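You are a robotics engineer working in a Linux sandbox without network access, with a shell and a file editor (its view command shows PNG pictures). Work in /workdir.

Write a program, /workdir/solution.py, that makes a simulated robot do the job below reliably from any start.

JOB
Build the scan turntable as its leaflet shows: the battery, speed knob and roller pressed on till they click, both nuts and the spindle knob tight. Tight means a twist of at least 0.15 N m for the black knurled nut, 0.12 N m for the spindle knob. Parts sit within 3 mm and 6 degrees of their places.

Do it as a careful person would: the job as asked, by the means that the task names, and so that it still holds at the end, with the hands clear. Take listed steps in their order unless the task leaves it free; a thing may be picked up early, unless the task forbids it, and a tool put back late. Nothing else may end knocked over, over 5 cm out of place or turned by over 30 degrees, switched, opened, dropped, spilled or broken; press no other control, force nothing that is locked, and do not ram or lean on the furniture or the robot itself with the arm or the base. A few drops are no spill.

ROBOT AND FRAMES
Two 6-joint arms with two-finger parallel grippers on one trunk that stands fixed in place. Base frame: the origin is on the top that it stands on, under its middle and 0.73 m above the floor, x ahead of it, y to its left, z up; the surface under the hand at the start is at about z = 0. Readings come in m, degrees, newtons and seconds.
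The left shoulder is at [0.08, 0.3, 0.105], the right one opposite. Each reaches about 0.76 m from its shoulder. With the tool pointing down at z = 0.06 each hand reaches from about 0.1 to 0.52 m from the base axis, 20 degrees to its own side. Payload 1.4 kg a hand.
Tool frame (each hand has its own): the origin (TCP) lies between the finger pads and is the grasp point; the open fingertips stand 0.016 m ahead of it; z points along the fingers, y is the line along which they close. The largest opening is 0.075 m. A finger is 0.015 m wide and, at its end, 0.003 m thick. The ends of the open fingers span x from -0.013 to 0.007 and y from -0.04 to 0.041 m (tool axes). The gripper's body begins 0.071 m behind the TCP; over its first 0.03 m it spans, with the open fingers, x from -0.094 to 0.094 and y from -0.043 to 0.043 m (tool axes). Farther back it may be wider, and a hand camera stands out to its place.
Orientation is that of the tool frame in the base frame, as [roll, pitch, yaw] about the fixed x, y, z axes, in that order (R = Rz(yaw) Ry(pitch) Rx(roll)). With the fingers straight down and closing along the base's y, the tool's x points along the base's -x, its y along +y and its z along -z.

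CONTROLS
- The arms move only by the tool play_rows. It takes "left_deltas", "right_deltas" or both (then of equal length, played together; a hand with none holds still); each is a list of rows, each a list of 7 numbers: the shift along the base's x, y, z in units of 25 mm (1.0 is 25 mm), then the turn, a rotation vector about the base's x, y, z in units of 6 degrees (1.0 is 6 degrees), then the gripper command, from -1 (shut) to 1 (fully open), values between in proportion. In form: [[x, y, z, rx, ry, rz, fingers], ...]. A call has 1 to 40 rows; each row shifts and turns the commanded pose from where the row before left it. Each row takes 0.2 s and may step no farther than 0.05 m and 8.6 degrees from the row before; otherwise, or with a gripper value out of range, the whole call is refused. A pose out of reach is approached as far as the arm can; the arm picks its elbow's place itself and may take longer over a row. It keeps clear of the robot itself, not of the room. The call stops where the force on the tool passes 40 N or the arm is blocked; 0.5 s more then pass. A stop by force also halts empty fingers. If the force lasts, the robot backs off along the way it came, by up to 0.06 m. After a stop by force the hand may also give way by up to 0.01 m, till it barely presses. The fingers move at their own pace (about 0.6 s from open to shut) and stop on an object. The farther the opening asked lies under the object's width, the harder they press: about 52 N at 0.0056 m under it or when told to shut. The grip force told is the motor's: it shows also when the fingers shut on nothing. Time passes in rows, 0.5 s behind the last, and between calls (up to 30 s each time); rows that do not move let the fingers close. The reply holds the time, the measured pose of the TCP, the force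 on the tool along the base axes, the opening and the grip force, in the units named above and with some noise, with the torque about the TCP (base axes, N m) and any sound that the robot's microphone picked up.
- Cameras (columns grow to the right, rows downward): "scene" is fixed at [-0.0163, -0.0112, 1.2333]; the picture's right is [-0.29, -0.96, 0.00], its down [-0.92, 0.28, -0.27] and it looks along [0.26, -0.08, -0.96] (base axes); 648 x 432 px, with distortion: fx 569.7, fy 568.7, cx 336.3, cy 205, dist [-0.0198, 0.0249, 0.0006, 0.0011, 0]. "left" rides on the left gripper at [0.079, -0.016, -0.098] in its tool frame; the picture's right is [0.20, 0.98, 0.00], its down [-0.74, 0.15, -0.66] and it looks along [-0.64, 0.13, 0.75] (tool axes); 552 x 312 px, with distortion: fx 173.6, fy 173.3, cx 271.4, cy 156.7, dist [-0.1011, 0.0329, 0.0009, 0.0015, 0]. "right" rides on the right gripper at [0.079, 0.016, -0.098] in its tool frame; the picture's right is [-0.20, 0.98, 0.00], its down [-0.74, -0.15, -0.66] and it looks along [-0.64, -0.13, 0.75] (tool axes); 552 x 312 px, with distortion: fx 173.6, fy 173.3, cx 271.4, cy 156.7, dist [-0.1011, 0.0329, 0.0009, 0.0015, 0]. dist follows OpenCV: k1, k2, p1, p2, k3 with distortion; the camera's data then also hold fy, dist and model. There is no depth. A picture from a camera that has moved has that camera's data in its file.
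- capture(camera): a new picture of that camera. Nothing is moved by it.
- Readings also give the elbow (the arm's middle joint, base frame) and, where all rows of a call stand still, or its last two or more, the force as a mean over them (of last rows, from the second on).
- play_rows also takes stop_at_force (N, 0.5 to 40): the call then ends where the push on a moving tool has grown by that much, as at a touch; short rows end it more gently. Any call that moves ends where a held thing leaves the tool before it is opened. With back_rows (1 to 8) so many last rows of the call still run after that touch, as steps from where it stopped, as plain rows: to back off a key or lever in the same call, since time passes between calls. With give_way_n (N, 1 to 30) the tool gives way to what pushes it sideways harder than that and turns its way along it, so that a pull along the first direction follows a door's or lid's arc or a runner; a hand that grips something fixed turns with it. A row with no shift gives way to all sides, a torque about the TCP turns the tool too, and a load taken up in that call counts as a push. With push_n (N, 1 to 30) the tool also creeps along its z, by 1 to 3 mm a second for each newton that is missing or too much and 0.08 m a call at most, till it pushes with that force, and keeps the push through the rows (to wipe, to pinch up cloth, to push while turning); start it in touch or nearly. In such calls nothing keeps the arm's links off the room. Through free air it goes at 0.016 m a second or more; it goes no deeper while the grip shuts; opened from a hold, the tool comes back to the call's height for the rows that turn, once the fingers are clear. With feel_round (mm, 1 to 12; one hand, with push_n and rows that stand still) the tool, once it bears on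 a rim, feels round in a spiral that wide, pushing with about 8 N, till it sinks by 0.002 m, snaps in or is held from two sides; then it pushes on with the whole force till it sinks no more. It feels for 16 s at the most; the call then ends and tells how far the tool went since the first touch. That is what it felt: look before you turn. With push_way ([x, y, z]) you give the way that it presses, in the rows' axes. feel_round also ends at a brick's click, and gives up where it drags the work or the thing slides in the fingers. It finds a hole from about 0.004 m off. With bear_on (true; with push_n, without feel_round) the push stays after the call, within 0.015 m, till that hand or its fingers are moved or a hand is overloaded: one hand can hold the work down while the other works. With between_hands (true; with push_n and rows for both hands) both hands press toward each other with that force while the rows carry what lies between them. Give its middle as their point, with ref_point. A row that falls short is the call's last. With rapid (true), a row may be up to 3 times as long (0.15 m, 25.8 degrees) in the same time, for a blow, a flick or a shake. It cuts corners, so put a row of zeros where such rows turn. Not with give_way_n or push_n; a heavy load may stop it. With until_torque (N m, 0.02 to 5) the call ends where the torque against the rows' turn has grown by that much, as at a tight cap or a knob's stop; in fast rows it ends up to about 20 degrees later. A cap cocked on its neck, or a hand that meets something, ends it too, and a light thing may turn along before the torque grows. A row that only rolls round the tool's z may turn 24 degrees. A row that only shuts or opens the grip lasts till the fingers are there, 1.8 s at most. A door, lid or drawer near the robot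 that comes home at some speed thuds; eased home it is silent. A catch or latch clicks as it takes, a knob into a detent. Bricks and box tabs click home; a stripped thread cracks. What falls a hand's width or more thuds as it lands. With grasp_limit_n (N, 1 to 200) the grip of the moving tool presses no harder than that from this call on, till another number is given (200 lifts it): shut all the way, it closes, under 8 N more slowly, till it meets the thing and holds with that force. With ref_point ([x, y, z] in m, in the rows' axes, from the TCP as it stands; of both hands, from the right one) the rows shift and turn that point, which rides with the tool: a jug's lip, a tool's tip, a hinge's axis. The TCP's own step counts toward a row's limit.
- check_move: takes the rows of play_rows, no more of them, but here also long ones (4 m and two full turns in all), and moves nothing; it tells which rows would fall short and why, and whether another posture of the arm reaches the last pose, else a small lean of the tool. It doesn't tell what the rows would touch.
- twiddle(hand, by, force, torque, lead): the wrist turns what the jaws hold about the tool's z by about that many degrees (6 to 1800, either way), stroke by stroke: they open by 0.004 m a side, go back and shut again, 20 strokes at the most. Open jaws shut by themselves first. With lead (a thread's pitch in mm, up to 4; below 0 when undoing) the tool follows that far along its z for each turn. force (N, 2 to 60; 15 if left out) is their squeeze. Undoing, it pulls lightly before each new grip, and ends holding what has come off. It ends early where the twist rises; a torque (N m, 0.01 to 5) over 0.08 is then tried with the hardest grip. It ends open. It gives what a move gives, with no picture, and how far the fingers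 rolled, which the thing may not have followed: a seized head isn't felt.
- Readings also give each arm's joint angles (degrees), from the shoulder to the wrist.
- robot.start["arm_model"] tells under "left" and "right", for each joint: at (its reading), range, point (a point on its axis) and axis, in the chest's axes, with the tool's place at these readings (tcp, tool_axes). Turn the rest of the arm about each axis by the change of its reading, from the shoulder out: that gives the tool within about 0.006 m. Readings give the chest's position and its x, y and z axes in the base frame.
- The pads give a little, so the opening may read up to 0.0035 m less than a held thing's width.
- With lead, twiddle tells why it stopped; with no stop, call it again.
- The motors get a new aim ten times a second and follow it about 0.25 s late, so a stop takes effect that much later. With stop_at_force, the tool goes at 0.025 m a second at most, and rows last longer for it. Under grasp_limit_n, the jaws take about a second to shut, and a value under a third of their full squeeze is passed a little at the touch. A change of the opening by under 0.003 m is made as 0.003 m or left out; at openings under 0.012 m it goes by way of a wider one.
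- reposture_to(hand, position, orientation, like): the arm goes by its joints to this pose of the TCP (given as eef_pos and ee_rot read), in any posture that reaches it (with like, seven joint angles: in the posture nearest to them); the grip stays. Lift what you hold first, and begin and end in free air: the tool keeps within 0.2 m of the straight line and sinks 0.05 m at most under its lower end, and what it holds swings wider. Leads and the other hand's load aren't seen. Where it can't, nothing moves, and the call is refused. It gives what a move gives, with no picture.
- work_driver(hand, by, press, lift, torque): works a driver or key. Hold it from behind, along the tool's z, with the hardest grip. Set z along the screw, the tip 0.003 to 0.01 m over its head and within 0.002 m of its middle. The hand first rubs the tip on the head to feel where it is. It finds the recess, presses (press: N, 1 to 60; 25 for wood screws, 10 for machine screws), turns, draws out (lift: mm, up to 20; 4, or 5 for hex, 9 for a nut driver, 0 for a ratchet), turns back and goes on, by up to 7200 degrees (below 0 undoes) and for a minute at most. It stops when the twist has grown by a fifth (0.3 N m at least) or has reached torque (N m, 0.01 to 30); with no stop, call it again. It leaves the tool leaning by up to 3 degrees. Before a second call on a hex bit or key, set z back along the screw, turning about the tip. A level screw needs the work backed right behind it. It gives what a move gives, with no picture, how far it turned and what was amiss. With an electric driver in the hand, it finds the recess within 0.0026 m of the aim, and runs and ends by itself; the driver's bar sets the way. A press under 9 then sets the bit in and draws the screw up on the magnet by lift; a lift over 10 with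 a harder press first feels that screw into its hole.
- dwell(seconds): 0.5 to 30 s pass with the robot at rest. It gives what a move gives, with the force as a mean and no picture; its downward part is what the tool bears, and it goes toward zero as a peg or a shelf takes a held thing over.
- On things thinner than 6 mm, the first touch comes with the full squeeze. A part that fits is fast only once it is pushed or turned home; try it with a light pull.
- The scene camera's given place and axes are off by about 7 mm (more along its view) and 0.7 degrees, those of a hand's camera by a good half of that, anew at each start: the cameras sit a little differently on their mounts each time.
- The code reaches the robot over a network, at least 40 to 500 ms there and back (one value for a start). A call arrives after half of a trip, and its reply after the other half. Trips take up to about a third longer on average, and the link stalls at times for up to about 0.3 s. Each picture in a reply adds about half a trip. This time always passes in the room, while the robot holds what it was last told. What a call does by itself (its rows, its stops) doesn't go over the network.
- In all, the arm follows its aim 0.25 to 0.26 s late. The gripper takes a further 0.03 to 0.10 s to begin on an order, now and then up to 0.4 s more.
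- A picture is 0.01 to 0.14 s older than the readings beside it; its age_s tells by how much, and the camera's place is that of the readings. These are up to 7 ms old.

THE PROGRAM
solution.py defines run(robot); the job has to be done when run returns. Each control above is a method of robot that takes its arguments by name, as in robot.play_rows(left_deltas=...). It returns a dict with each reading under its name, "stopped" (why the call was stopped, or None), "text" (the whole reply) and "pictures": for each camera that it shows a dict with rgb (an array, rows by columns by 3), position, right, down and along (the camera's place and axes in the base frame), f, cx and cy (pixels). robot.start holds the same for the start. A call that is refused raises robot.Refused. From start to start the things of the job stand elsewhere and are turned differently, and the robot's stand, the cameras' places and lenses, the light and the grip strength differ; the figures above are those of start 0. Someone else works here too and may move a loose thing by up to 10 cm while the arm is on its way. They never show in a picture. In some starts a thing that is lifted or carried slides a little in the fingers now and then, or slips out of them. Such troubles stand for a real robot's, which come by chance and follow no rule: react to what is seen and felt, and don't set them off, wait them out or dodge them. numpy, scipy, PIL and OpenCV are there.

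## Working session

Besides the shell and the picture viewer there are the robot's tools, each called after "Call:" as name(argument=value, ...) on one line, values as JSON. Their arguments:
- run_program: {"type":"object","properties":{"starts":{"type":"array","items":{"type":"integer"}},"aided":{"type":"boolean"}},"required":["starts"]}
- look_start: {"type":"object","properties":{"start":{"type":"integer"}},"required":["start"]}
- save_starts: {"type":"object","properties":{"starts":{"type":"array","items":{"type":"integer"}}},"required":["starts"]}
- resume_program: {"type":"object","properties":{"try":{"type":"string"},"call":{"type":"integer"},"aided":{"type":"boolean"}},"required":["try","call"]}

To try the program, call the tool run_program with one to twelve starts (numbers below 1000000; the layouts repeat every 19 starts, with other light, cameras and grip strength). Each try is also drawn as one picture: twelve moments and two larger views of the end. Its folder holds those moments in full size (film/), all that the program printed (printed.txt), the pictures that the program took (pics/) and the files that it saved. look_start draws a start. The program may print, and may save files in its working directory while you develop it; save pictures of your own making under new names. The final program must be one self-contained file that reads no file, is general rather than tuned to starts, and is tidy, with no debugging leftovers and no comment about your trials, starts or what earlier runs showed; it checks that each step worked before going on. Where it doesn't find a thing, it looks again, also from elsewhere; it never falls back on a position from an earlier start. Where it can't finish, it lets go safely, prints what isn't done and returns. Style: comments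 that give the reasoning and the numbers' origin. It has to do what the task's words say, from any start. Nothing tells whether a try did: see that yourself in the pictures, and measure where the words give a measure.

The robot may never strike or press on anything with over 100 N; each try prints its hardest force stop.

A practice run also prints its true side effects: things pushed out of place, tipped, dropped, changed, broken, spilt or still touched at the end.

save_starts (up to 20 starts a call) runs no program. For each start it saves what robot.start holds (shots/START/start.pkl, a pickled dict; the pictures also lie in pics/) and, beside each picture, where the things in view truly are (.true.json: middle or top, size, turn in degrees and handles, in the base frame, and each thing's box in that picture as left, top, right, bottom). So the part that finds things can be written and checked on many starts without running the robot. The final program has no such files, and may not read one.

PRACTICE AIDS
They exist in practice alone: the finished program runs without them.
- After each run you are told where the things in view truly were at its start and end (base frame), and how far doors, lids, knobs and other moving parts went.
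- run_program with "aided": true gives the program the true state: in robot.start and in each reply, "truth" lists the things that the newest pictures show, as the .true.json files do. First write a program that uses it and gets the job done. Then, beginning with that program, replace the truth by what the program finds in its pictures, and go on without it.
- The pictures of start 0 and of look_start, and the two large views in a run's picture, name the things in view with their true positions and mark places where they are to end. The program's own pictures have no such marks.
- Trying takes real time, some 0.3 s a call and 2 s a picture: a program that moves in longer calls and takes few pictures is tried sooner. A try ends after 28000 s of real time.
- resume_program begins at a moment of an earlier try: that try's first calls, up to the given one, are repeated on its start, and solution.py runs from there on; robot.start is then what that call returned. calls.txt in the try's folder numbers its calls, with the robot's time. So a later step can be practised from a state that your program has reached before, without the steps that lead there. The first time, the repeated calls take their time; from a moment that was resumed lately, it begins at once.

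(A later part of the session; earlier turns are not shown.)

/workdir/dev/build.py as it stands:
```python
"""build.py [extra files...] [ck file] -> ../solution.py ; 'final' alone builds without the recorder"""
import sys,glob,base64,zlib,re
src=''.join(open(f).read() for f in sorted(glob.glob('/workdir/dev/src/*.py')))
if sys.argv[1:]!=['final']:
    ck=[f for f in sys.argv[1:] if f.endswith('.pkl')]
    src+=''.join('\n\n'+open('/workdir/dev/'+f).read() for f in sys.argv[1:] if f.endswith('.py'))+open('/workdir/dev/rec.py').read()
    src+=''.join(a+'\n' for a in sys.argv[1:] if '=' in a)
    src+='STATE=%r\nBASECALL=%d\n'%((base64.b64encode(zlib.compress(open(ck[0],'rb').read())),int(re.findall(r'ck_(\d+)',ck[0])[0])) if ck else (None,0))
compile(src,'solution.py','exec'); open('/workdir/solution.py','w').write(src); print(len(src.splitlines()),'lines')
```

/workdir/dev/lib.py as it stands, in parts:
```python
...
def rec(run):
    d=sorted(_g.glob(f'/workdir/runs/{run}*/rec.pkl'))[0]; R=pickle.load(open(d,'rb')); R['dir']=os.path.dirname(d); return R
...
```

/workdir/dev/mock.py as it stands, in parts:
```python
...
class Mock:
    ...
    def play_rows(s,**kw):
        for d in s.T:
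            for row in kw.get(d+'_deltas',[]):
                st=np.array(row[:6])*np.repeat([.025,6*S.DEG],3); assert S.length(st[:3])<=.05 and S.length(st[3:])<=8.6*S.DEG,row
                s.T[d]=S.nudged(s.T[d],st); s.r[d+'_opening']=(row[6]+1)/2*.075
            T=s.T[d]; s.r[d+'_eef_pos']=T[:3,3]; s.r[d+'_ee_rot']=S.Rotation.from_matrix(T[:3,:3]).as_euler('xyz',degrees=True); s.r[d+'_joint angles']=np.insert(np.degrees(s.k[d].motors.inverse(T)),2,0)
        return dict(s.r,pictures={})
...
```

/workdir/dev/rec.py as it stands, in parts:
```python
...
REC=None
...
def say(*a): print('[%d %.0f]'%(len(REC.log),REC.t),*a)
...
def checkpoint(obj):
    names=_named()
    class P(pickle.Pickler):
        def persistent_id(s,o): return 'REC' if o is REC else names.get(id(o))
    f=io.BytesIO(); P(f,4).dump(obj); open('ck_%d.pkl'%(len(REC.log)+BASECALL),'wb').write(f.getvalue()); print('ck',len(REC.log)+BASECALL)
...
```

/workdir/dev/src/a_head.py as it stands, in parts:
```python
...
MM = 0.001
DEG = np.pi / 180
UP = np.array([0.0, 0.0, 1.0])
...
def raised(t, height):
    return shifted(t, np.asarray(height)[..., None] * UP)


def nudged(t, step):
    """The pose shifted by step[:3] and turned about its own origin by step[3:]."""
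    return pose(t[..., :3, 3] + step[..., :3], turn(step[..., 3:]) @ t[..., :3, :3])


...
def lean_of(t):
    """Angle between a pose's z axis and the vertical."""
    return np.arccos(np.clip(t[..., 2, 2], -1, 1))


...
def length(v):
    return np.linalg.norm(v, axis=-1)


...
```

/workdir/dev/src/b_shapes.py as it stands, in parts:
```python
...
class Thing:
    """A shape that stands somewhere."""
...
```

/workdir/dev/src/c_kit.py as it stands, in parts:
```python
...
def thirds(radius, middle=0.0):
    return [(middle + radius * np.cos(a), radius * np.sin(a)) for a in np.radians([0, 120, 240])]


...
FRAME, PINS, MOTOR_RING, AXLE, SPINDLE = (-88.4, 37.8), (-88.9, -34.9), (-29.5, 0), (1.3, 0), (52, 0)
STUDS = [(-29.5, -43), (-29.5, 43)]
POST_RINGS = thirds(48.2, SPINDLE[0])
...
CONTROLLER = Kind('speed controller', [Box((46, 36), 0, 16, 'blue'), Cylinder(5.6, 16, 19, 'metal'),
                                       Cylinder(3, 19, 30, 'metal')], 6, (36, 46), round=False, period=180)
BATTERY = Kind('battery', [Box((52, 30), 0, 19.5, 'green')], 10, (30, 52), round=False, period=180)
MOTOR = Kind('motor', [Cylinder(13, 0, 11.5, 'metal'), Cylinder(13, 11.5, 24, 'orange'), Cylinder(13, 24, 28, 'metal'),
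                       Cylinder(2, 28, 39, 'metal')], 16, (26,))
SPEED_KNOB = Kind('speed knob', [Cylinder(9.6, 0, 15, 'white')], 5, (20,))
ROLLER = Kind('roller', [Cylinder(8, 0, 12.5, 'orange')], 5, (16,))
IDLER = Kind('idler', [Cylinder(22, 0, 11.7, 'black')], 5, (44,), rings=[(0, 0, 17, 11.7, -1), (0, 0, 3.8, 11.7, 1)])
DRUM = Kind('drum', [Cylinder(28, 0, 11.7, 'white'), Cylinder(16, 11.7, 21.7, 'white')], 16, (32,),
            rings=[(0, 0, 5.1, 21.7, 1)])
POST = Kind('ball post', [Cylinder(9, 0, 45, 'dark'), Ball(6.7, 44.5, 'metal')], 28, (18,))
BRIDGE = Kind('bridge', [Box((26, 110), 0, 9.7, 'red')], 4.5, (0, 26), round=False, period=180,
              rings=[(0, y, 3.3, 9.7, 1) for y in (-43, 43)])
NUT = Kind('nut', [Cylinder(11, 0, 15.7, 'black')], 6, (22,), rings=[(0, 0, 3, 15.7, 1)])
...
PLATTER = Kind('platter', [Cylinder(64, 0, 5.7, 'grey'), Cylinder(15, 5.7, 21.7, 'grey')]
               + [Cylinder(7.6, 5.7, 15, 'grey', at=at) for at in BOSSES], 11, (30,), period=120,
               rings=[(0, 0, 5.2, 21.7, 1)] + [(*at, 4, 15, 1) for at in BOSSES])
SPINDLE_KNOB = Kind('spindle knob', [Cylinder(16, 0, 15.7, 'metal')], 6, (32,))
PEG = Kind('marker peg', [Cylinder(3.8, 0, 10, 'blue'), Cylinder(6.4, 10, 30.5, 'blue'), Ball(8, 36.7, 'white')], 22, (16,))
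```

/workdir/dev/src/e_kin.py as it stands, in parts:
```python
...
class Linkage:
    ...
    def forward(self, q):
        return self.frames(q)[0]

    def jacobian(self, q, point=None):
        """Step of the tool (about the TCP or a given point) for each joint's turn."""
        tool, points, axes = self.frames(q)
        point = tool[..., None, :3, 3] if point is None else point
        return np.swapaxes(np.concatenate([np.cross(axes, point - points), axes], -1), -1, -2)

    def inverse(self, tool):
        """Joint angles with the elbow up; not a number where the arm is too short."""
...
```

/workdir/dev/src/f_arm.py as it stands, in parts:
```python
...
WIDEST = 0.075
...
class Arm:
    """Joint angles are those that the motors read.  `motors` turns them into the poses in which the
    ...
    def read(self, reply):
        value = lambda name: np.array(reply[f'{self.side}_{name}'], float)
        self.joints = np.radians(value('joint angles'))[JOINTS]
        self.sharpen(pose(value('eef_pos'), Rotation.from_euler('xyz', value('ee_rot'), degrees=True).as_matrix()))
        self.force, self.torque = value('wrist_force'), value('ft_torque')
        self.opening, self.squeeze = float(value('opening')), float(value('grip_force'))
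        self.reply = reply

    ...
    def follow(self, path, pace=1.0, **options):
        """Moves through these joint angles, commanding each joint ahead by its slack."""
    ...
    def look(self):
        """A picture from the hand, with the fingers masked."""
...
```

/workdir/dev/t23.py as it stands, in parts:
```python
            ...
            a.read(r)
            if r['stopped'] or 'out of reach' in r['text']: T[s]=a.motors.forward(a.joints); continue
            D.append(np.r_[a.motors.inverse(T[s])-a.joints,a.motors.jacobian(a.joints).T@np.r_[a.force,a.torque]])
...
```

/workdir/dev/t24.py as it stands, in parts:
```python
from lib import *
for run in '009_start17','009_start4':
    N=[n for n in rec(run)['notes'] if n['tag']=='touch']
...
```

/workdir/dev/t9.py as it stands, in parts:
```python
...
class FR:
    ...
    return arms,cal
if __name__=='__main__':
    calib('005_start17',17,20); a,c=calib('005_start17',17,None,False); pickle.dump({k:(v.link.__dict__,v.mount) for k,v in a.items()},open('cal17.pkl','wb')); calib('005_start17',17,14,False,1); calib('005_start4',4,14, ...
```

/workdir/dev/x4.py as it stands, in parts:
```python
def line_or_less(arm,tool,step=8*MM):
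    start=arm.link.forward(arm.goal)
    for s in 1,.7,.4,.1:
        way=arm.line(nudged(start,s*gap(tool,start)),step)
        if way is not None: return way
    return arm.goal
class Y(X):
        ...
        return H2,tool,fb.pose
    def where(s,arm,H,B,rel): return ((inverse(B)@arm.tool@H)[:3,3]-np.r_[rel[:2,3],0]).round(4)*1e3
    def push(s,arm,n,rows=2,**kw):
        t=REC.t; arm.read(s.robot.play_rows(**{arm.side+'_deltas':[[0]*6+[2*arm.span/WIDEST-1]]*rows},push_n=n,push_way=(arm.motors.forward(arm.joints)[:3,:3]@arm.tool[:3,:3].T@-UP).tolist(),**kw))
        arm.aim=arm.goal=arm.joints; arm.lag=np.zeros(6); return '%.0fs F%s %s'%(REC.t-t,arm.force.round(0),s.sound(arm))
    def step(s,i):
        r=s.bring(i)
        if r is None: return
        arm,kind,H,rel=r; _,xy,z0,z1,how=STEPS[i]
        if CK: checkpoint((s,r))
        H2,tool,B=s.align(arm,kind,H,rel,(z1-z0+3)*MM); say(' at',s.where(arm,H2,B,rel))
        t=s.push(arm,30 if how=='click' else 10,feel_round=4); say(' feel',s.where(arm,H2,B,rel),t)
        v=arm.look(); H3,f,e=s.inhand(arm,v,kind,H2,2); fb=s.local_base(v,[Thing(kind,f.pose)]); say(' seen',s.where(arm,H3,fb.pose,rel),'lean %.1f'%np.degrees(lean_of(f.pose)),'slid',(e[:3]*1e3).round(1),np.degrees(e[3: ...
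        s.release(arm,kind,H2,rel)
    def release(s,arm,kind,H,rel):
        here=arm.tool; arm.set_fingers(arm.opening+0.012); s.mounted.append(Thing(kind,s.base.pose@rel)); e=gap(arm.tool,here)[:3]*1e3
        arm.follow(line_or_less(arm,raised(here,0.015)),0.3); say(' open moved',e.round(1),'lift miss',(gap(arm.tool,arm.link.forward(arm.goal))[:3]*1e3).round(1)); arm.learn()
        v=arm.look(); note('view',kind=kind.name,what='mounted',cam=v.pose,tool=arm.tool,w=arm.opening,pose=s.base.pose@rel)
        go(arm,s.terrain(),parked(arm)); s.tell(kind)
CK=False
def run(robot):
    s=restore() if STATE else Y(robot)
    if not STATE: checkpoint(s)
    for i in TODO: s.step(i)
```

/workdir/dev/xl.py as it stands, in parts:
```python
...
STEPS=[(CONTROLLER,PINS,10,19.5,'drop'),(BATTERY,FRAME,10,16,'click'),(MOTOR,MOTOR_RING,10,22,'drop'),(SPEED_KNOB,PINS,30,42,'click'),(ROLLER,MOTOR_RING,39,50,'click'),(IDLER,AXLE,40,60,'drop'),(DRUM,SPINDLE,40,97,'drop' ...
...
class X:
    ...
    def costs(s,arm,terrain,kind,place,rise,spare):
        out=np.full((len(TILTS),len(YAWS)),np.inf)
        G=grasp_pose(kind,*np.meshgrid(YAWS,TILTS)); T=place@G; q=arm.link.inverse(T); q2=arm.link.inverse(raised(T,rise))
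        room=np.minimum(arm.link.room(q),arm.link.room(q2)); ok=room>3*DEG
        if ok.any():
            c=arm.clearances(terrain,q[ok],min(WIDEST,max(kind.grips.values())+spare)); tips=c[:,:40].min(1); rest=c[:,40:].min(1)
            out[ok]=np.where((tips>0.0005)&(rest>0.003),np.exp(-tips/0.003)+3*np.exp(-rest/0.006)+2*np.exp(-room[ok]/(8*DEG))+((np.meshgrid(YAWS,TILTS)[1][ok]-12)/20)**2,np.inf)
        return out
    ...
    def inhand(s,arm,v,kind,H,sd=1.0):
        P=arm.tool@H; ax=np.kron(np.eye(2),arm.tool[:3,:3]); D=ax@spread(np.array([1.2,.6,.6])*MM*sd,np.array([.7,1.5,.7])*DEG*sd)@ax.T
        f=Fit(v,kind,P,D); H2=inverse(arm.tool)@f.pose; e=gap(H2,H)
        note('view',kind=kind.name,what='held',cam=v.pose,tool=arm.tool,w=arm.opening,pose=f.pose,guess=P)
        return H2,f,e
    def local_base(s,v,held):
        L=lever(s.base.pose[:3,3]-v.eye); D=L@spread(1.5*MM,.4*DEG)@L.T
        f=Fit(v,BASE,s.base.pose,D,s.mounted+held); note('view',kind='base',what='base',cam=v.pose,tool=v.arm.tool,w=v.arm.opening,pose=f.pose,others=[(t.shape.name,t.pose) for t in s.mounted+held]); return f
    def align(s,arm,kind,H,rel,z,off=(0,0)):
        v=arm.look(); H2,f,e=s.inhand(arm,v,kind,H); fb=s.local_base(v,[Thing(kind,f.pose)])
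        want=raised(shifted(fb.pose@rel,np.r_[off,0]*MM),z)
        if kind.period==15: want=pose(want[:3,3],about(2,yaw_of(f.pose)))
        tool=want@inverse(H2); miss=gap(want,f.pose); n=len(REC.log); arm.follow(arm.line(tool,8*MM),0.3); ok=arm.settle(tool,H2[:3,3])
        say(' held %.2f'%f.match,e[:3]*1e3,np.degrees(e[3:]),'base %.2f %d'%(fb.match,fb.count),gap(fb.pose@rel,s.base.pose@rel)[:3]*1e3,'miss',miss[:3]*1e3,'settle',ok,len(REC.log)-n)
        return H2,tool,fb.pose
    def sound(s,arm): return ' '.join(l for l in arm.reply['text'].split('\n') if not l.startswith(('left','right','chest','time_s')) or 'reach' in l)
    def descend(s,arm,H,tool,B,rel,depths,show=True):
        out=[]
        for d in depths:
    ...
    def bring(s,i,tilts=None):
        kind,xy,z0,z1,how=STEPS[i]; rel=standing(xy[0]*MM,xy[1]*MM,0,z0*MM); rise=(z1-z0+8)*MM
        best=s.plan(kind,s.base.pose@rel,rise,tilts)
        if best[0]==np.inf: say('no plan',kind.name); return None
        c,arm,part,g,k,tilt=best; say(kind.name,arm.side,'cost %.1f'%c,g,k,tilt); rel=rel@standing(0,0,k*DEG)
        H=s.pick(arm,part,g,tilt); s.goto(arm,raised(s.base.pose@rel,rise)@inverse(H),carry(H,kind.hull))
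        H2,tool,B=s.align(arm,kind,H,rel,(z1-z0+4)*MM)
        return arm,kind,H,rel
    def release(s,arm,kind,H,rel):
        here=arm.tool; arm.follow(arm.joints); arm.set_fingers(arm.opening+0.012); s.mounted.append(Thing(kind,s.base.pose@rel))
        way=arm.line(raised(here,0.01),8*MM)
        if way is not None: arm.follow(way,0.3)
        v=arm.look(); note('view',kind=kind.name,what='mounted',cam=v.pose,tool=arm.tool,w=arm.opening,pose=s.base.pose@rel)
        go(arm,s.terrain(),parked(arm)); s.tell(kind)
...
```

```bash
cd /workdir/dev; python - <<'EOF'
s=open('xl.py').read()
i=s.index('STEPS='); j=s.index('\n',i)
s=s[:i]+"STEPS=[(CONTROLLER,PINS,13,21,'drop'),(BATTERY,FRAME,12,18,'click'),(MOTOR,MOTOR_RING,12,24,'drop'),(SPEED_KNOB,PINS,33,45,'click'),(ROLLER,MOTOR_RING,41,51,'click'),(IDLER,AXLE,42,61,'drop'),(DRUM,SPINDLE,42,97,'drop')]+[(POST,at,12,24,'drop') for at in POST_RINGS]+[(BRIDGE,MOTOR_RING,57,77,'drop')]+[(NUT,at,67,77,'screw') for at in STUDS]+[(PLATTER,SPINDLE,64,97,'drop'),(SPINDLE_KNOB,SPINDLE,86,97,'screw')]+[(PEG,at,70,79,'drop') for at in thirds(48,52)]"+s[j:]
s=s.replace("ok=room>3*DEG","ok=(room>3*DEG)&(q[...,2]>25*DEG)&(q2[...,2]>20*DEG)")
open('xl.py','w').write(s)
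s=open('x4.py').read()
i=s.index("    def push("); j=s.index("    def release")
s=s[:i]+'''    def push(s,arm,n,rows=2,**kw):
        t=REC.t; down=(arm.motors.forward(arm.joints)[:3,:3]@arm.tool[:3,:3].T@-UP); g=2*arm.span/WIDEST-1
        arm.read(s.robot.play_rows(**{arm.side+'_deltas':[[0]*6+[g]]*rows},push_n=n,push_way=down.tolist(),**kw)); out='%.0fs F%s %s'%(REC.t-t,arm.force.round(0),s.sound(arm))
        if not arm.reply['stopped']:
            arm.read(s.robot.play_rows(**{arm.side+'_deltas':[[*(down*0.1),0,0,0,g]]*6},stop_at_force=0.5)); out+=' RESET '+s.sound(arm)
        arm.aim=arm.goal=arm.joints; arm.lag=np.zeros(6); return out
    def sink(s,arm,H,B,rel,z0,force):
        out=[]
        for _ in range(16):
            z=s.where(arm,H,B,rel)[2]; lack=(arm.tool[2,3]-arm.link.forward(arm.goal)[2,3])*1e3
            if arm.force[2]>force and lack>force/2 or lack>force*3: break
            d=np.clip(max(z-z0-lack,0)*0.7+0.6*(force-max(lack*0.6,0)),3,10)
            ok=arm.follow(line_or_less(arm,raised(arm.link.forward(arm.goal),-d*MM),4*MM),0.15); snd=s.sound(arm)
            out.append('%.1f/%.0f/%.0f%s'%(s.where(arm,H,B,rel)[2],(arm.tool[2,3]-arm.link.forward(arm.goal)[2,3])*1e3,arm.force[2],snd))
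            if not ok or 'click' in snd: break
        say(' sink',' '.join(out),s.where(arm,H,B,rel)[:2],arm.force[:2]); return s.where(arm,H,B,rel)[2]
    def relax(s,arm):
        arm.follow(arm.joints,0.5)
    def step(s,i):
        r=s.bring(i)
        if r is None: return
        arm,kind,H,rel=r; _,xy,z0,z1,how=STEPS[i]
        if CK or how=='screw': checkpoint((s,r))
        H2,tool,B=s.align(arm,kind,H,rel,(z1-z0+3)*MM); say(' at',s.where(arm,H2,B,rel))
        z=s.sink(arm,H2,B,rel,z0,5)
        for k in range(2):
            if z>z0+(2.5 if how=='drop' else 4.5):
                t=s.push(arm,10,feel_round=4); say(' feel',s.where(arm,H2,B,rel),t); z=s.sink(arm,H2,B,rel,z0,5)
        if how=='click': s.sink(arm,H2,B,rel,z0,32)
        s.relax(arm)
        v=arm.look(); H3,f,e=s.inhand(arm,v,kind,H2,2); fb=s.local_base(v,[Thing(kind,f.pose)]); say(' seen',s.where(arm,H3,fb.pose,rel),'lean %.1f'%np.degrees(lean_of(f.pose)),'slid',(e[:3]*1e3).round(1),np.degrees(e[3:]).round(1),'F',arm.force)
        s.release(arm,kind,H2,rel)
'''+s[j:]
s=s.replace("def run(robot)","def run(robot)").replace("    def where(s,","    def sound(s,arm): return ' '.join(l for l in arm.reply['text'].split('\\n') if not l.startswith(('left','right','chest','time_s')) or 'reach' in l or 'sound' in l).replace('; the commanded pose is now the measured one','*').replace('tool went since the first touch','')\n    def where(s,")
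open('x4.py','w').write(s)
EOF
python build.py aid.py xl.py x4.py "TODO=range(7)" && python mock.py 3 | tail -3
```

```text
1194 lines
[385 0]  open moved [-0.  0.  0.] lift miss [-2.2  2.7 -3.7]
[386 0] route lacks 14
wall 13 calls 388 sim 0
```

Call:
run_program(starts=[3], aided=true)

```text
start 3: the program ran to its end; ended at 461 s after 301 calls; force stops 0; side effects: none; picture: runs/013_start3/film.png
truly, at the start (base frame, m): turntable base middle [0.355, -0.084, 0.048], turned -92.0 degrees; speed controller middle [0.102, -0.038, 0.016], turned -68.0 degrees; can motor middle [0.188, 0.021, 0.02], turned -149.0 degrees; idler wheel middle [0.437, 0.181, 0.006], turned 63.0 degrees; drum wheel middle [0.187, 0.217, 0.011], turned 169.0 degrees; ball post middle [0.161, -0.404, 0.026], turned 99.0 degrees; ball post middle [0.244, 0.007, 0.026], turned 56.0 degrees; ball post middle [0.228, -0.195, 0.026], turned -5.0 degrees; motor bridge middle [0.456, 0.273, 0.005], turned -48.0 degrees; scan platter middle [0.406, -0.376, 0.011], turned -87.0 degrees; marker peg middle [0.409, -0.241, 0.022], turned -24.0 degrees; marker peg middle [0.265, -0.453, 0.022], turned -73.0 degrees; battery pack middle [0.326, 0.128, 0.01], turned -161.0 degrees; speed knob middle [0.172, -0.203, 0.008], turned -141.0 degrees; drive roller middle [0.134, 0.156, 0.007], turned 87.0 degrees; black knurled nut middle [0.269, 0.074, 0.008], turned -20.0 degrees
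truly, at the end (base frame, m): turntable base middle [0.354, -0.083, 0.048], turned -92.0 degrees; speed controller middle [0.358, 0.029, 0.03], turned -92.0 degrees; can motor middle [0.355, -0.054, 0.034], turned -92.0 degrees; idler wheel middle [0.363, 0.22, 0.006], turned 69.0 degrees; drum wheel middle [0.353, -0.135, 0.055], turned 134.0 degrees; ball post middle [0.161, -0.404, 0.026], turned 99.0 degrees; ball post middle [0.244, 0.007, 0.026], turned 56.0 degrees; ball post middle [0.228, -0.195, 0.026], turned -5.0 degrees; motor bridge middle [0.456, 0.273, 0.005], turned -48.0 degrees; scan platter middle [0.406, -0.376, 0.011], turned -87.0 degrees; marker peg middle [0.214, -0.333, 0.022], turned -175.0 degrees; marker peg middle [0.409, -0.241, 0.022], turned -24.0 degrees; marker peg middle [0.265, -0.453, 0.022], turned -73.0 degrees; battery pack middle [0.395, 0.003, 0.024], turned 88.0 degrees; speed knob middle [0.343, 0.03, 0.04], turned 160.0 degrees; drive roller middle [0.355, -0.054, 0.05], turned 71.0 degrees
6.6/49/25 36.2/51/26 35.7/54/28 34.5/55/28 32.8/57/29 30.5/57/29 30.2/60/30 29.9/63/33 [-0.9  1. ] [-5.5 -2.7]
[220 339]  seen [-3.5  2.  39.4] lean 2.4 slid [-0.2  0.   0.5] [-0.2  1.3  0.1] F [-1.9 -1.2  0.1]
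[222 341]  open moved [-0.3 -0.5  0.1] lift miss [2.1 0.7 4.5]
[225 345]  TRUE drive roller [-29.02  -0.01] [0.044, 0.057] 164.0 0 base [0.354, -0.083, 0.048] -92.0
[225 345] idler left cost 1.2 255 135 18
[230 352]  hover 0.09 [-5.8 10.3 -0.3] settle 0 low 0.02 grip 0.0 tip [0.2 1.6 2.5]
[238 360]  held 0.34 [-0.5  0.1  0.1] [ 0.4  0.2 -0.1] base 0.73 [-0.2  0.5  2.2] settle False 5
[242 363]  held 0.32 [-1.  -1.  -0.1] [ 0.1 -2.5 -0. ] base 0.76 [-1.4  0.2  0.8] settle True 3
[242 363]  at [-0.5  0.4 65.5]
[244 365]  sink 59.2/5/4 58.5/14/6 [1.  0.8] [ 1.1 -0.3]
[246 383]  feel [-2.4 -1.4 59.2] 17s F[-1.  0. 12.] the left : [0.0, 0.0003, 0.0] RESET stopped in row 2 (left hand): the force on the tool changed by as much as was asked; the commanded pose now lies on the row's line, as far along as the tool got
[248 385]  sink 59.9/11/2 59.8/15/6 [8.2 0.9] [ 2.9 -1.1]
[250 403]  feel [ 6.   1.6 60.7] 17s F[-4.  5.  8.] the left : [0.0001, 0.0, 0.0] RESET stopped in row 1 (left hand): the force on the tool changed by as much as was asked; the commanded pose now lies on the row's line, as far along as the tool got
[266 416]  sink 61.6/11/1 57.2/12/2 53.8/11/0 49.6/10/1 47.5/11/0 45.4/12/0 42.5/12/1 40.1/13/1 37.3/13/0 31.7/10/2 31.3/13/1 21.3/6/1 18.1/6/1 15.9/6/2 13.5/7/2 11.7/8/6 [28.3 11. ] [ 1.2 -2.5]
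[268 417]  seen [34.1 15.9 13.3] lean 4.9 slid [0.3 1.1 0.4] [ 0.4  0.7 -0.1] F [-3.2  5.9 -0.2]
[270 420]  open moved [3.4 4.  1.3] lift miss [ 2.6  2.6 -9.6]
[271 420] route lacks 12
[273 426] drum right cost 1.3 270 225 18
[278 436]  hover 0.75 [-0.3  3.   2.9] settle 0 low 0.75 grip 30.7 tip [-1.8  0.6 17. ]
[284 444]  held 0.82 [ 0.1 -0.  -1.4] [-1.  -0.9  0.3] base 0.76 [-0.3  0.   0.4] settle True 3
[286 445]  held 0.75 [ 0.3  0.  -1.5] [-1.2 -0.6  0.4] base 0.73 [-0.2  0.4  0.2] settle True 1
[286 445]  at [  0.2   0.9 100. ]
[294 454]  sink 92.6/3/0 84.6/5/0 73.2/3/1 61.8/2/0 51.7/2/0 42.9/1/1 41.8/3/5 41.7/6/6 [-0.8  0.9] [ 0.3 -0.4]
[296 454]  seen [-0.1 -0.1 44.1] lean 0.4 slid [ 0.7  0.3 -2.1] [-0.4 -0.4  0.1] F [-1.  -1.2 -0.9]
[298 457]  open moved [-0.7  0.2  0.1] lift miss [ 2.3 -0.   0.8]
[299 457] route lacks 3
[301 461]  TRUE drum wheel [52.    0.82] [0.044, 0.066] 226.0 0 base [0.354, -0.083, 0.048] -92.0
wall 303 calls 301 sim 461
```

```bash
cat /workdir/runs/013*/printed.txt | cut -c1-330
```

```text
[37 85] base [353.8  -83.36] -91.89909704139224 [0.355, -0.084, 0.048] -92.0
ck 37
[37 85] speed controller right cost 1.8 90 0 12
[37 85] route lacks 4
[42 93]  hover 0.90 [-1.7  2.5  0. ] settle 0 low 0.86 grip 45.1 tip [ 1.  -0.2  4.6]
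[43 94] route lacks 17
[48 102]  held 0.78 [ 0.7  0.1 -0.1] [ 0.2  0.4 -0.1] base 0.72 [-0.7  1.5  0.5] settle True 3
[50 102]  held 0.82 [ 0.7  0.1 -0.5] [ 0.3 -0.1 -0.1] base 0.72 [0.1 1.  1.5] settle True 1
[50 102]  at [ 0.7  0.4 24.9]
[52 104]  sink 20.5/6/5 20.5/9/7 [-1.1  1.4] [0.6 1.8]
[54 122]  feel [-1.9  0.5 21.6] 17s F[-0. -1. 10.] the right : [-0.0004, 0.0003, 0.0003] RESET stopped in row 1 (right hand): the force on the tool changed by as much as was asked; the commanded pose now lies on the row's line, as far along as the tool got
[55 123]  sink 20.8/8/7 [-2.7  0.6] [0.5 0.5]
[57 140]  feel [-3.   1.2 22.3] 17s F[-1. -1. 11.] the right : [-0.0002, 0.0002, 0.0005] RESET stopped in row 1 (right hand): the force on the tool changed by as much as was asked; the commanded pose now lies on the row's line, as far along as the tool got
[58 142]  sink 21.5/9/8 [-3.6  1.7] [-2.  -0.4]
[60 142]  seen [-3.3  1.  24.6] lean 8.5 slid [ 0.2  0.3 -1.7] [-1.3 -1.6 -0.1] F [0.1 0.8 0. ]
[62 145]  open moved [0.7 0.7 0.4] lift miss [-0.3  0.1 -3.5]
[65 150]  TRUE speed controller [-92.18 -25.23] [0.014, 0.057] 0.0 24 base [0.355, -0.084, 0.048] -92.0
[65 150] battery left cost 0.6 180 180 12
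[72 157]  hover 0.87 [ 1.5  1.3 -3.6] settle 2 low 0.87 grip 28.9 tip [-2.8 -1.2 10.5]
[77 164]  held 0.86 [-0.1 -0.   0.5] [-0.2 -1.3 -0. ] base 0.82 [-1.2 -1.   0.5] settle True 2
[82 167]  held 0.83 [-0.5  0.   0.8] [ 0.7 -1.6  0. ] base 0.85 [-1.  -0.9  0.6] settle True 4
[82 167]  at [-0.2 -0.2 21.8]
[85 169]  sink 17.0/5/1 16.7/8/2 15.8/10/6 [1.3 2.2] [0.8 1.3]
[101 183]  sink 11.7/16/10 11.2/25/12 10.0/34/15heard: snap 9.7/41/18 9.3/45/20 9.1/48/20 9.1/51/21 8.9/53/22 8.8/56/23 8.7/59/24 8.5/62/25 8.3/65/25 7.8/67/27 7.6/70/27 7.4/73/28 7.2/76/29 [2.1 0. ] [-3.6  4.6]
[103 184]  seen [-2.3  0.2 14.7] lean 2.8 slid [ 3.4 -0.3 -4.2] [-1.   2.9 -0.9] F [ 1.   0.6 -7.3]
[105 187]  open moved [ 0.3  2.6 -0.7] lift miss [ 1.9 -0.5  2.7]
[108 192]  TRUE battery pack [-88.38  37.94] [0.014, 0.034] 180.0 0 base [0.354, -0.083, 0.048] -92.0
[108 192] motor right cost 1.8 180 0 12
[115 201]  hover 0.62 [-2.   2.3  0.1] settle 2 low 0.67 grip 24.4 tip [ 0.8 -1.  16.8]
[121 208]  held 0.73 [1.5 0.2 0.8] [-0.7  2.7  0.2] base 0.71 [ 0.2  0.3 -0.2] settle True 3
[123 209]  held 0.60 [1.8 0.2 0.6] [-0.4  3.1  0.1] base 0.67 [0.5 0.3 0.4] settle True 1
[123 209]  at [-0.8  0.6 27.3]
[127 213]  sink 19.6/3/1 13.2/2/-0 12.7/4/3 12.5/7/6 [ 0.3 -0.9] [-0.1  0.7]
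[129 214]  seen [ 2.8  0.1 14.7] lean 1.7 slid [ 2.3  0.4 -1.8] [ 0.5 -0.8 -0.1] F [ 2.5  1.5 -0.2]
[131 216]  open moved [-1.3 -0.6 -0.3] lift miss [-0.8 -0.9 -0.9]
[132 216] route lacks 3
[134 221]  TRUE can motor [-29.02  -0.01] [0.014, 0.053] 1.0 0 base [0.354, -0.083, 0.048] -92.0
[134 221] speed knob right cost 1.1 240 255 12
[139 228]  hover 0.78 [-1.5  0.7 -0.8] settle 0 low 0.74 grip 18.5 tip [-0.5 -2.   6.7]
[145 235]  held 0.80 [ 0.1 -0.1 -0.1] [-0.1  3.7  0. ] base 0.61 [-1.3  1.  -0.3] settle True 3
[147 236]  held 0.96 [-0.5  0.   0.3] [-0.1 -2.2  0. ] base 0.63 [-0.4  1.   0.8] settle True 1
[147 236]  at [ 0.5  0.3 49.6]
[149 238]  sink 42.2/4/1 40.2/7/5 [-1.2  2.2] [1.8 2.6]
[151 256]  feel [-6.   4.1 40.3] 17s F[ 0. -2.  9.] the right : [-0.0007, 0.0002, -0.0008] RESET stopped in row 2 (right hand): the force on the tool changed by as much as was asked; the commanded pose now lies on the row's line, as far along as the tool got
[152 257]  sink 39.4/7/5 [-5.9  4.8] [0.7 1.4]
[154 275]  feel [-11.6  11.4  41.2] 17s F[2. 0. 9.] the right : [-0.0001, 0.0001, -0.0009] RESET stopped in row 1 (right hand): the force on the tool changed by as much as was asked; the commanded pose now lies on the row's line, as far along as the tool got
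[160 280]  sink 34.2/2/1 31.8/2/4 31.6/5/3 31.5/8/5 31.3/11/4 31.2/14/8 [-12.3  10.7] [-0.9 -0.2]
[176 294]  sink 30.9/23/11 28.2/30/12 27.6/38/17 27.2/43/20 26.8/46/21 26.6/49/22 26.3/52/22 25.9/54/23 23.9/55/26 22.1/57/25 21.7/59/26 21.3/62/27 21.0/64/28 20.8/67/31 20.6/70/31 20.5/73/33 [-26.4  20.8] [-12.6 -12. ]
[178 295]  seen [-28.2  22.8  31.5] lean 25.6 slid [-1.5  0.5 -0.2] [ 0.1  0.7 -0. ] F [ 0.7  0.  -0.6]
[180 297]  open moved [-0.8  0.1  0.1] lift miss [-4.6 -3.4 -1.6]
[183 302]  TRUE speed knob [-112.55  -14.94] [0.032, 0.047] 252.0 0 base [0.354, -0.083, 0.048] -92.0
[183 302] roller right cost 1.1 0 165 12
[192 314]  hover 0.97 [-0.9  3.4 -0.8] settle 4 low 0.91 grip 14.8 tip [ 1.3 -0.4  6.3]
[196 319]  held 1.00 [-0.5 -0.2  0.2] [-0.  -1.3  0. ] base 0.71 [0.  0.6 0.1] settle True 1
[200 322]  held 0.97 [-0.6 -0.4  0.1] [-0.1 -1.2  0. ] base 0.69 [-1.   1.4 -0.3] settle True 3
[200 322]  at [-0.2  0.5 53.9]
[205 326]  sink 47.1/3/2 43.3/3/1 41.0/4/2 40.9/7/4 40.6/10/8 [-1.4  1.4] [0.8 1. ]
[218 337]  sink 39.7/19/12 38.1/27/16heard: snap 37.3/36/21 36.8/42/22 36.7/46/24 36.6/49/25 36.2/51/26 35.7/54/28 34.5/55/28 32.8/57/29 30.5/57/29 30.2/60/30 29.9/63/33 [-0.9  1. ] [-5.5 -2.7]
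[220 339]  seen [-3.5  2.  39.4] lean 2.4 slid [-0.2  0.   0.5] [-0.2  1.3  0.1] F [-1.9 -1.2  0.1]
[222 341]  open moved [-0.3 -0.5  0.1] lift miss [2.1 0.7 4.5]
[225 345]  TRUE drive roller [-29.02  -0.01] [0.044, 0.057] 164.0 0 base [0.354, -0.083, 0.048] -92.0
[225 345] idler left cost 1.2 255 135 18
[230 352]  hover 0.09 [-5.8 10.3 -0.3] settle 0 low 0.02 grip 0.0 tip [0.2 1.6 2.5]
[238 360]  held 0.34 [-0.5  0.1  0.1] [ 0.4  0.2 -0.1] base 0.73 [-0.2  0.5  2.2] settle False 5
[242 363]  held 0.32 [-1.  -1.  -0.1] [ 0.1 -2.5 -0. ] base 0.76 [-1.4  0.2  0.8] settle True 3
[242 363]  at [-0.5  0.4 65.5]
[244 365]  sink 59.2/5/4 58.5/14/6 [1.  0.8] [ 1.1 -0.3]
[246 383]  feel [-2.4 -1.4 59.2] 17s F[-1.  0. 12.] the left : [0.0, 0.0003, 0.0] RESET stopped in row 2 (left hand): the force on the tool changed by as much as was asked; the commanded pose now lies on the row's line, as far along as the tool got
[248 385]  sink 59.9/11/2 59.8/15/6 [8.2 0.9] [ 2.9 -1.1]
[250 403]  feel [ 6.   1.6 60.7] 17s F[-4.  5.  8.] the left : [0.0001, 0.0, 0.0] RESET stopped in row 1 (left hand): the force on the tool changed by as much as was asked; the commanded pose now lies on the row's line, as far along as the tool got
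[266 416]  sink 61.6/11/1 57.2/12/2 53.8/11/0 49.6/10/1 47.5/11/0 45.4/12/0 42.5/12/1 40.1/13/1 37.3/13/0 31.7/10/2 31.3/13/1 21.3/6/1 18.1/6/1 15.9/6/2 13.5/7/2 11.7/8/6 [28.3 11. ] [ 1.2 -2.5]
[268 417]  seen [34.1 15.9 13.3] lean 4.9 slid [0.3 1.1 0.4] [ 0.4  0.7 -0.1] F [-3.2  5.9 -0.2]
[270 420]  open moved [3.4 4.  1.3] lift miss [ 2.6  2.6 -9.6]
[271 420] route lacks 12
[273 426] drum right cost 1.3 270 225 18
[278 436]  hover 0.75 [-0.3  3.   2.9] settle 0 low 0.75 grip 30.7 tip [-1.8  0.6 17. ]
[284 444]  held 0.82 [ 0.1 -0.  -1.4] [-1.  -0.9  0.3] base 0.76 [-0.3  0.   0.4] settle True 3
[286 445]  held 0.75 [ 0.3  0.  -1.5] [-1.2 -0.6  0.4] base 0.73 [-0.2  0.4  0.2] settle True 1
[286 445]  at [  0.2   0.9 100. ]
[294 454]  sink 92.6/3/0 84.6/5/0 73.2/3/1 61.8/2/0 51.7/2/0 42.9/1/1 41.8/3/5 41.7/6/6 [-0.8  0.9] [ 0.3 -0.4]
[296 454]  seen [-0.1 -0.1 44.1] lean 0.4 slid [ 0.7  0.3 -2.1] [-0.4 -0.4  0.1] F [-1.  -1.2 -0.9]
[298 457]  open moved [-0.7  0.2  0.1] lift miss [ 2.3 -0.   0.8]
[299 457] route lacks 3
[301 461]  TRUE drum wheel [52.    0.82] [0.044, 0.066] 226.0 0 base [0.354, -0.083, 0.048] -92.0
wall 303 calls 301 sim 461
```

```bash
cd /workdir/dev
cat > fr.py <<'EOF'
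from t9 import *
def moves(run):
    R=rec(run); rb=FR(0); rb.start=R['start']; A={s:Arm(rb,s) for s in('left','right')}; T={s:a.tool for s,a in A.items()}; D=[]; bad={s:False for s in A}; S={s:np.zeros(6) for s in A}
    for i,(name,kw,r,dt) in enumerate(R['log']):
        if name!='play_rows': continue
        for s,a in A.items():
            if s+'_deltas' not in kw: continue
            Q=[a.motors.inverse(T[s])]
            for row in kw[s+'_deltas']: T[s]=nudged(T[s],np.array(row[:6])*np.repeat([.025,6*DEG],3)); Q.append(a.motors.inverse(T[s]))
            q0=a.joints; a.read(r)
            if r['stopped'] or 'out of reach' in r['text'] or 'push_n' in kw: T[s]=a.motors.forward(a.joints); bad[s]='push_n' in kw or bad[s]; continue
            if not bad[s]: D.append(dict(run=run,side=s,q=a.joints,q0=q0,Q=np.array(Q),F=a.force,J=a.motors.jacobian(a.joints),call=i+1,w=a.opening))
    return [d for d in D if np.isfinite(d['Q']).all()]
if __name__=='__main__':
  for run in '009_start17','009_start4','010','011','012','013':
    D=moves(run); X=[];Y=[]
    for d in D:
        last=d['Q'][-1]-d['Q'][max(-3,-len(d['Q']))]; mv=d['q']-d['q0']
        if length(d['F'])>3.5 or d['q'][2]<30*DEG: continue
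        sure=(np.abs(mv)>0.25*DEG)&(np.abs(last)>0.25*DEG)&(np.sign(mv)==np.sign(last))
        X.append(np.where(sure,np.sign(last),np.nan)); Y.append(np.degrees(d['Q'][-1]-d['q']))
    X=np.array(X);Y=np.array(Y); print(run)
    for g in [1,2,3],[0,4,5]:
        ok=np.isfinite(X[:,g]).all(1); M=np.c_[X[ok][:,g],np.ones(ok.sum())]; c=np.linalg.lstsq(M,Y[ok][:,g],rcond=None)[0]
        print('  ',ok.sum(),c.T.round(2).tolist(),'res',(Y[ok][:,g]-M@c).std(0))
EOF
python fr.py
```

```text
009_start17
   20 [[0.49, -0.33, -0.57, -0.09], [0.06, 0.32, -0.27, 0.08], [-0.03, -0.05, 0.58, -0.06]] res [0.31 0.38 0.32]
   7 [[0.18, 0.01, -0.08, 0.12], [0.02, 0.49, -0.04, 0.14], [0.04, -0.19, 0.25, 0.1]] res [0.13 0.12 0.11]
009_start4
   29 [[0.41, 0.11, -0.11, 0.36], [0.19, 0.21, -0.21, -0.44], [-0.28, -0.21, 0.21, 0.12]] res [0.42 0.39 0.58]
   2 [[-0.0, -0.0, -0.0, 0.79], [0.16, 0.16, 0.16, 1.02], [0.15, 0.15, 0.15, 1.89]] res [0. 0. 0.]
010
   18 [[0.52, 0.07, -0.13, 0.07], [0.1, 0.21, 0.14, -0.04], [-0.08, -0.02, 0.37, -0.0]] res [0.4  0.67 0.37]
   26 [[0.17, 0.05, -0.1, -0.06], [0.02, 0.5, -0.04, -0.04], [-0.04, -0.0, 0.31, -0.04]] res [0.17 0.18 0.2 ]
011
   6 [[0.29, 0.29, 0.29, -0.24], [0.1, 0.1, 0.1, 0.03], [0.15, 0.15, 0.15, 0.05]] res [0.19 0.12 0.27]
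   8 [[0.08, 0.08, 0.08, 0.18], [0.12, 0.12, 0.12, 0.06], [0.13, 0.13, 0.13, 0.26]] res [0.07 0.1  0.09]
012
   19 [[0.88, 0.23, 0.08, 0.23], [-0.13, 0.28, -0.21, -0.52], [0.05, -0.01, 0.52, 0.12]] res [0.39 0.75 0.56]
   17 [[0.13, 0.07, 0.04, 0.03], [0.1, 0.46, 0.1, -0.04], [-0.13, 0.04, 0.36, -0.04]] res [0.17 0.21 0.25]
013
   21 [[1.15, -0.57, 0.03, 0.75], [-0.8, 1.51, -0.28, -1.46], [0.35, -0.41, 0.69, 0.69]] res [0.85 1.26 0.72]
   16 [[0.53, -0.22, -0.14, 0.16], [0.13, 0.35, -0.14, -0.0], [0.38, -0.33, 0.21, 0.36]] res [0.37 0.23 0.64]
```

```bash
cd /workdir/dev; cat > t25.py <<'EOF'
from lib import *
R=rec(sys.argv[1]); a,b=map(int,sys.argv[2:4])
for i,(name,kw,r,dt) in list(enumerate(R['log']))[a-1:b]:
    s=[s for s in('left','right') if s+'_deltas' in kw or kw.get('hand')==s]
    if not s or isinstance(r,tuple): continue
    s=s[0]; d=np.sum(kw[s+'_deltas'],0)[:6]*[25,25,25,6,6,6] if s+'_deltas' in kw else np.zeros(6)
    print(i+1,'d',d.round(1),'p',np.array(r[s+'_eef_pos'])*1e3,r[s+'_ee_rot'],'F',r[s+'_wrist_force'],r[s+'_ft_torque'],[k for k in kw if 'deltas' not in k][:1])
EOF
python t25.py 013 49 59; python t25.py 013 205 219
```

```text
50 d [ 0.5 -3.9 -8.7 -0.9  1.7 -0.3] p [316.4  13.6  51.9] [175.5, 10.7, 173.0] F [-2.8, -2.1, -1.0] [0.03, -0.01, 0.03] []
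51 d [ -0.3  -0.2 -12.6   0.   -0.   -0. ] p [317.4  15.   47.6] [175.1, 10.9, 172.9] F [0.2, 1.0, 4.7] [-0.13, 0.0, -0.02] []
52 d [-0. -0. -3. -0.  0. -0.] p [317.3  15.2  47.6] [175.1, 10.9, 173.0] F [0.6, 1.8, 7.4] [-0.18, -0.01, 0.01] []
53 d [0. 0. 0. 0. 0. 0.] p [315.   16.8  47.3] [173.5, 12.9, 173.1] F [-0.2, -0.6, 10.5] [-0.26, 0.02, -0.04] ['push_n']
54 d [ -0.1   1.  -15.    0.    0.    0. ] p [315.5  15.7  49. ] [173.7, 13.1, 173.0] F [-0.3, 0.3, -0.1] [-0.02, -0.02, 0.01] ['stop_at_force']
55 d [  0.3   0.7 -11.7   0.1   0.3  -0.1] p [315.6  16.4  48.3] [173.5, 13.1, 173.0] F [0.5, 0.5, 7.3] [-0.15, 0.05, 0.01] []
56 d [0. 0. 0. 0. 0. 0.] p [315.1  16.6  48.4] [171.4, 15.2, 172.1] F [-1.1, -1.1, 11.1] [-0.27, 0.0, 0.0] ['push_n']
57 d [ -0.1   1.1 -15.    0.    0.    0. ] p [315.3  16.1  50.1] [171.4, 15.2, 172.2] F [0.2, 1.0, -0.5] [-0.01, 0.03, 0.01] ['stop_at_force']
58 d [  0.2   0.7 -12.2   0.1   0.3  -0.1] p [315.8  16.6  49.3] [171.3, 15.2, 172.1] F [-2.0, -0.4, 7.6] [-0.25, 0.06, 0.0] []
59 d [ 1.6  1.6 19.4  1.  -0.8 -0.1] p [316.6  15.7  50.9] [171.2, 15.2, 172.0] F [0.1, 0.8, 0.0] [-0.03, -0.05, 0.0] []
205 d [-0.  0. -3.  0.  0.  0.] p [348.8 -47.7  66.7] [178.2, 14.3, -111.8] F [0.8, 1.0, 7.5] [-0.01, 0.07, 0.02] []
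206 d [ -0.1   0.1 -10.    0.    0.    0. ] p [348.8 -47.   65.9] [178.4, 14.8, -111.8] F [0.7, 0.5, 11.7] [-0.1, 0.07, 0.02] []
207 d [ -0.1   0.1 -10.    0.    0.    0. ] p [348.5 -47.2  64.3] [178.7, 15.2, -111.7] F [0.3, -0.7, 16.2] [-0.12, 0.16, 0.02] []
208 d [-0.1  0.1 -9.5  0.   0.   0. ] p [348.6 -47.3  63.6] [179.0, 15.8, -111.7] F [-2.0, -1.3, 20.8] [-0.19, 0.26, 0.05] []
209 d [-0.1  0.  -6.4  0.   0.   0. ] p [349.1 -47.7  63.1] [179.1, 16.0, -111.8] F [-1.9, -1.5, 22.5] [-0.22, 0.26, 0.04] []
210 d [-0.   0.  -4.3  0.   0.   0. ] p [349.3 -48.   63. ] [179.3, 16.4, -111.7] F [-3.4, -1.6, 23.6] [-0.23, 0.24, -0.01] []
211 d [-0.  0. -3.  0.  0.  0.] p [349.3 -47.9  62.9] [179.3, 16.4, -111.7] F [-3.5, -2.0, 24.8] [-0.19, 0.29, -0.01] []
212 d [-0.  0. -3.  0.  0.  0.] p [349.3 -47.8  62.6] [179.4, 16.6, -111.7] F [-3.1, -2.3, 26.1] [-0.19, 0.26, 0.01] []
213 d [-0.  0. -3.  0.  0.  0.] p [348.9 -47.6  62.1] [179.4, 16.6, -111.8] F [-3.0, -2.8, 28.0] [-0.21, 0.3, 0.03] []
214 d [-0.  0. -3.  0.  0.  0.] p [348.7 -48.1  60.9] [179.4, 16.6, -111.8] F [-4.2, -2.6, 28.3] [-0.23, 0.25, 0.01] []
215 d [-0.  0. -3.  0.  0.  0.] p [348.1 -48.6  59.1] [179.3, 16.4, -111.8] F [-3.7, -2.9, 29.1] [-0.23, 0.27, 0.04] []
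216 d [-0.  0. -3.  0.  0.  0.] p [347.6 -49.   56.8] [179.2, 16.1, -111.9] F [-5.4, -3.5, 29.3] [-0.2, 0.27, 0.05] []
217 d [-0.  0. -3.  0.  0.  0.] p [347.5 -49.   56.5] [179.2, 16.1, -111.9] F [-4.5, -4.0, 30.5] [-0.22, 0.27, 0.0] []
218 d [-0.  0. -3.  0.  0.  0.] p [347.6 -48.7  56.2] [179.3, 16.4, -111.9] F [-5.5, -2.7, 33.1] [-0.2, 0.25, -0.02] []
219 d [ 1.3  0.9 73.9  3.2 -2.2 -0.7] p [349.1 -48.6  66.2] [179.5, 17.4, -112.2] F [-1.9, -1.2, 0.1] [-0.01, 0.0, 0.05] []
```

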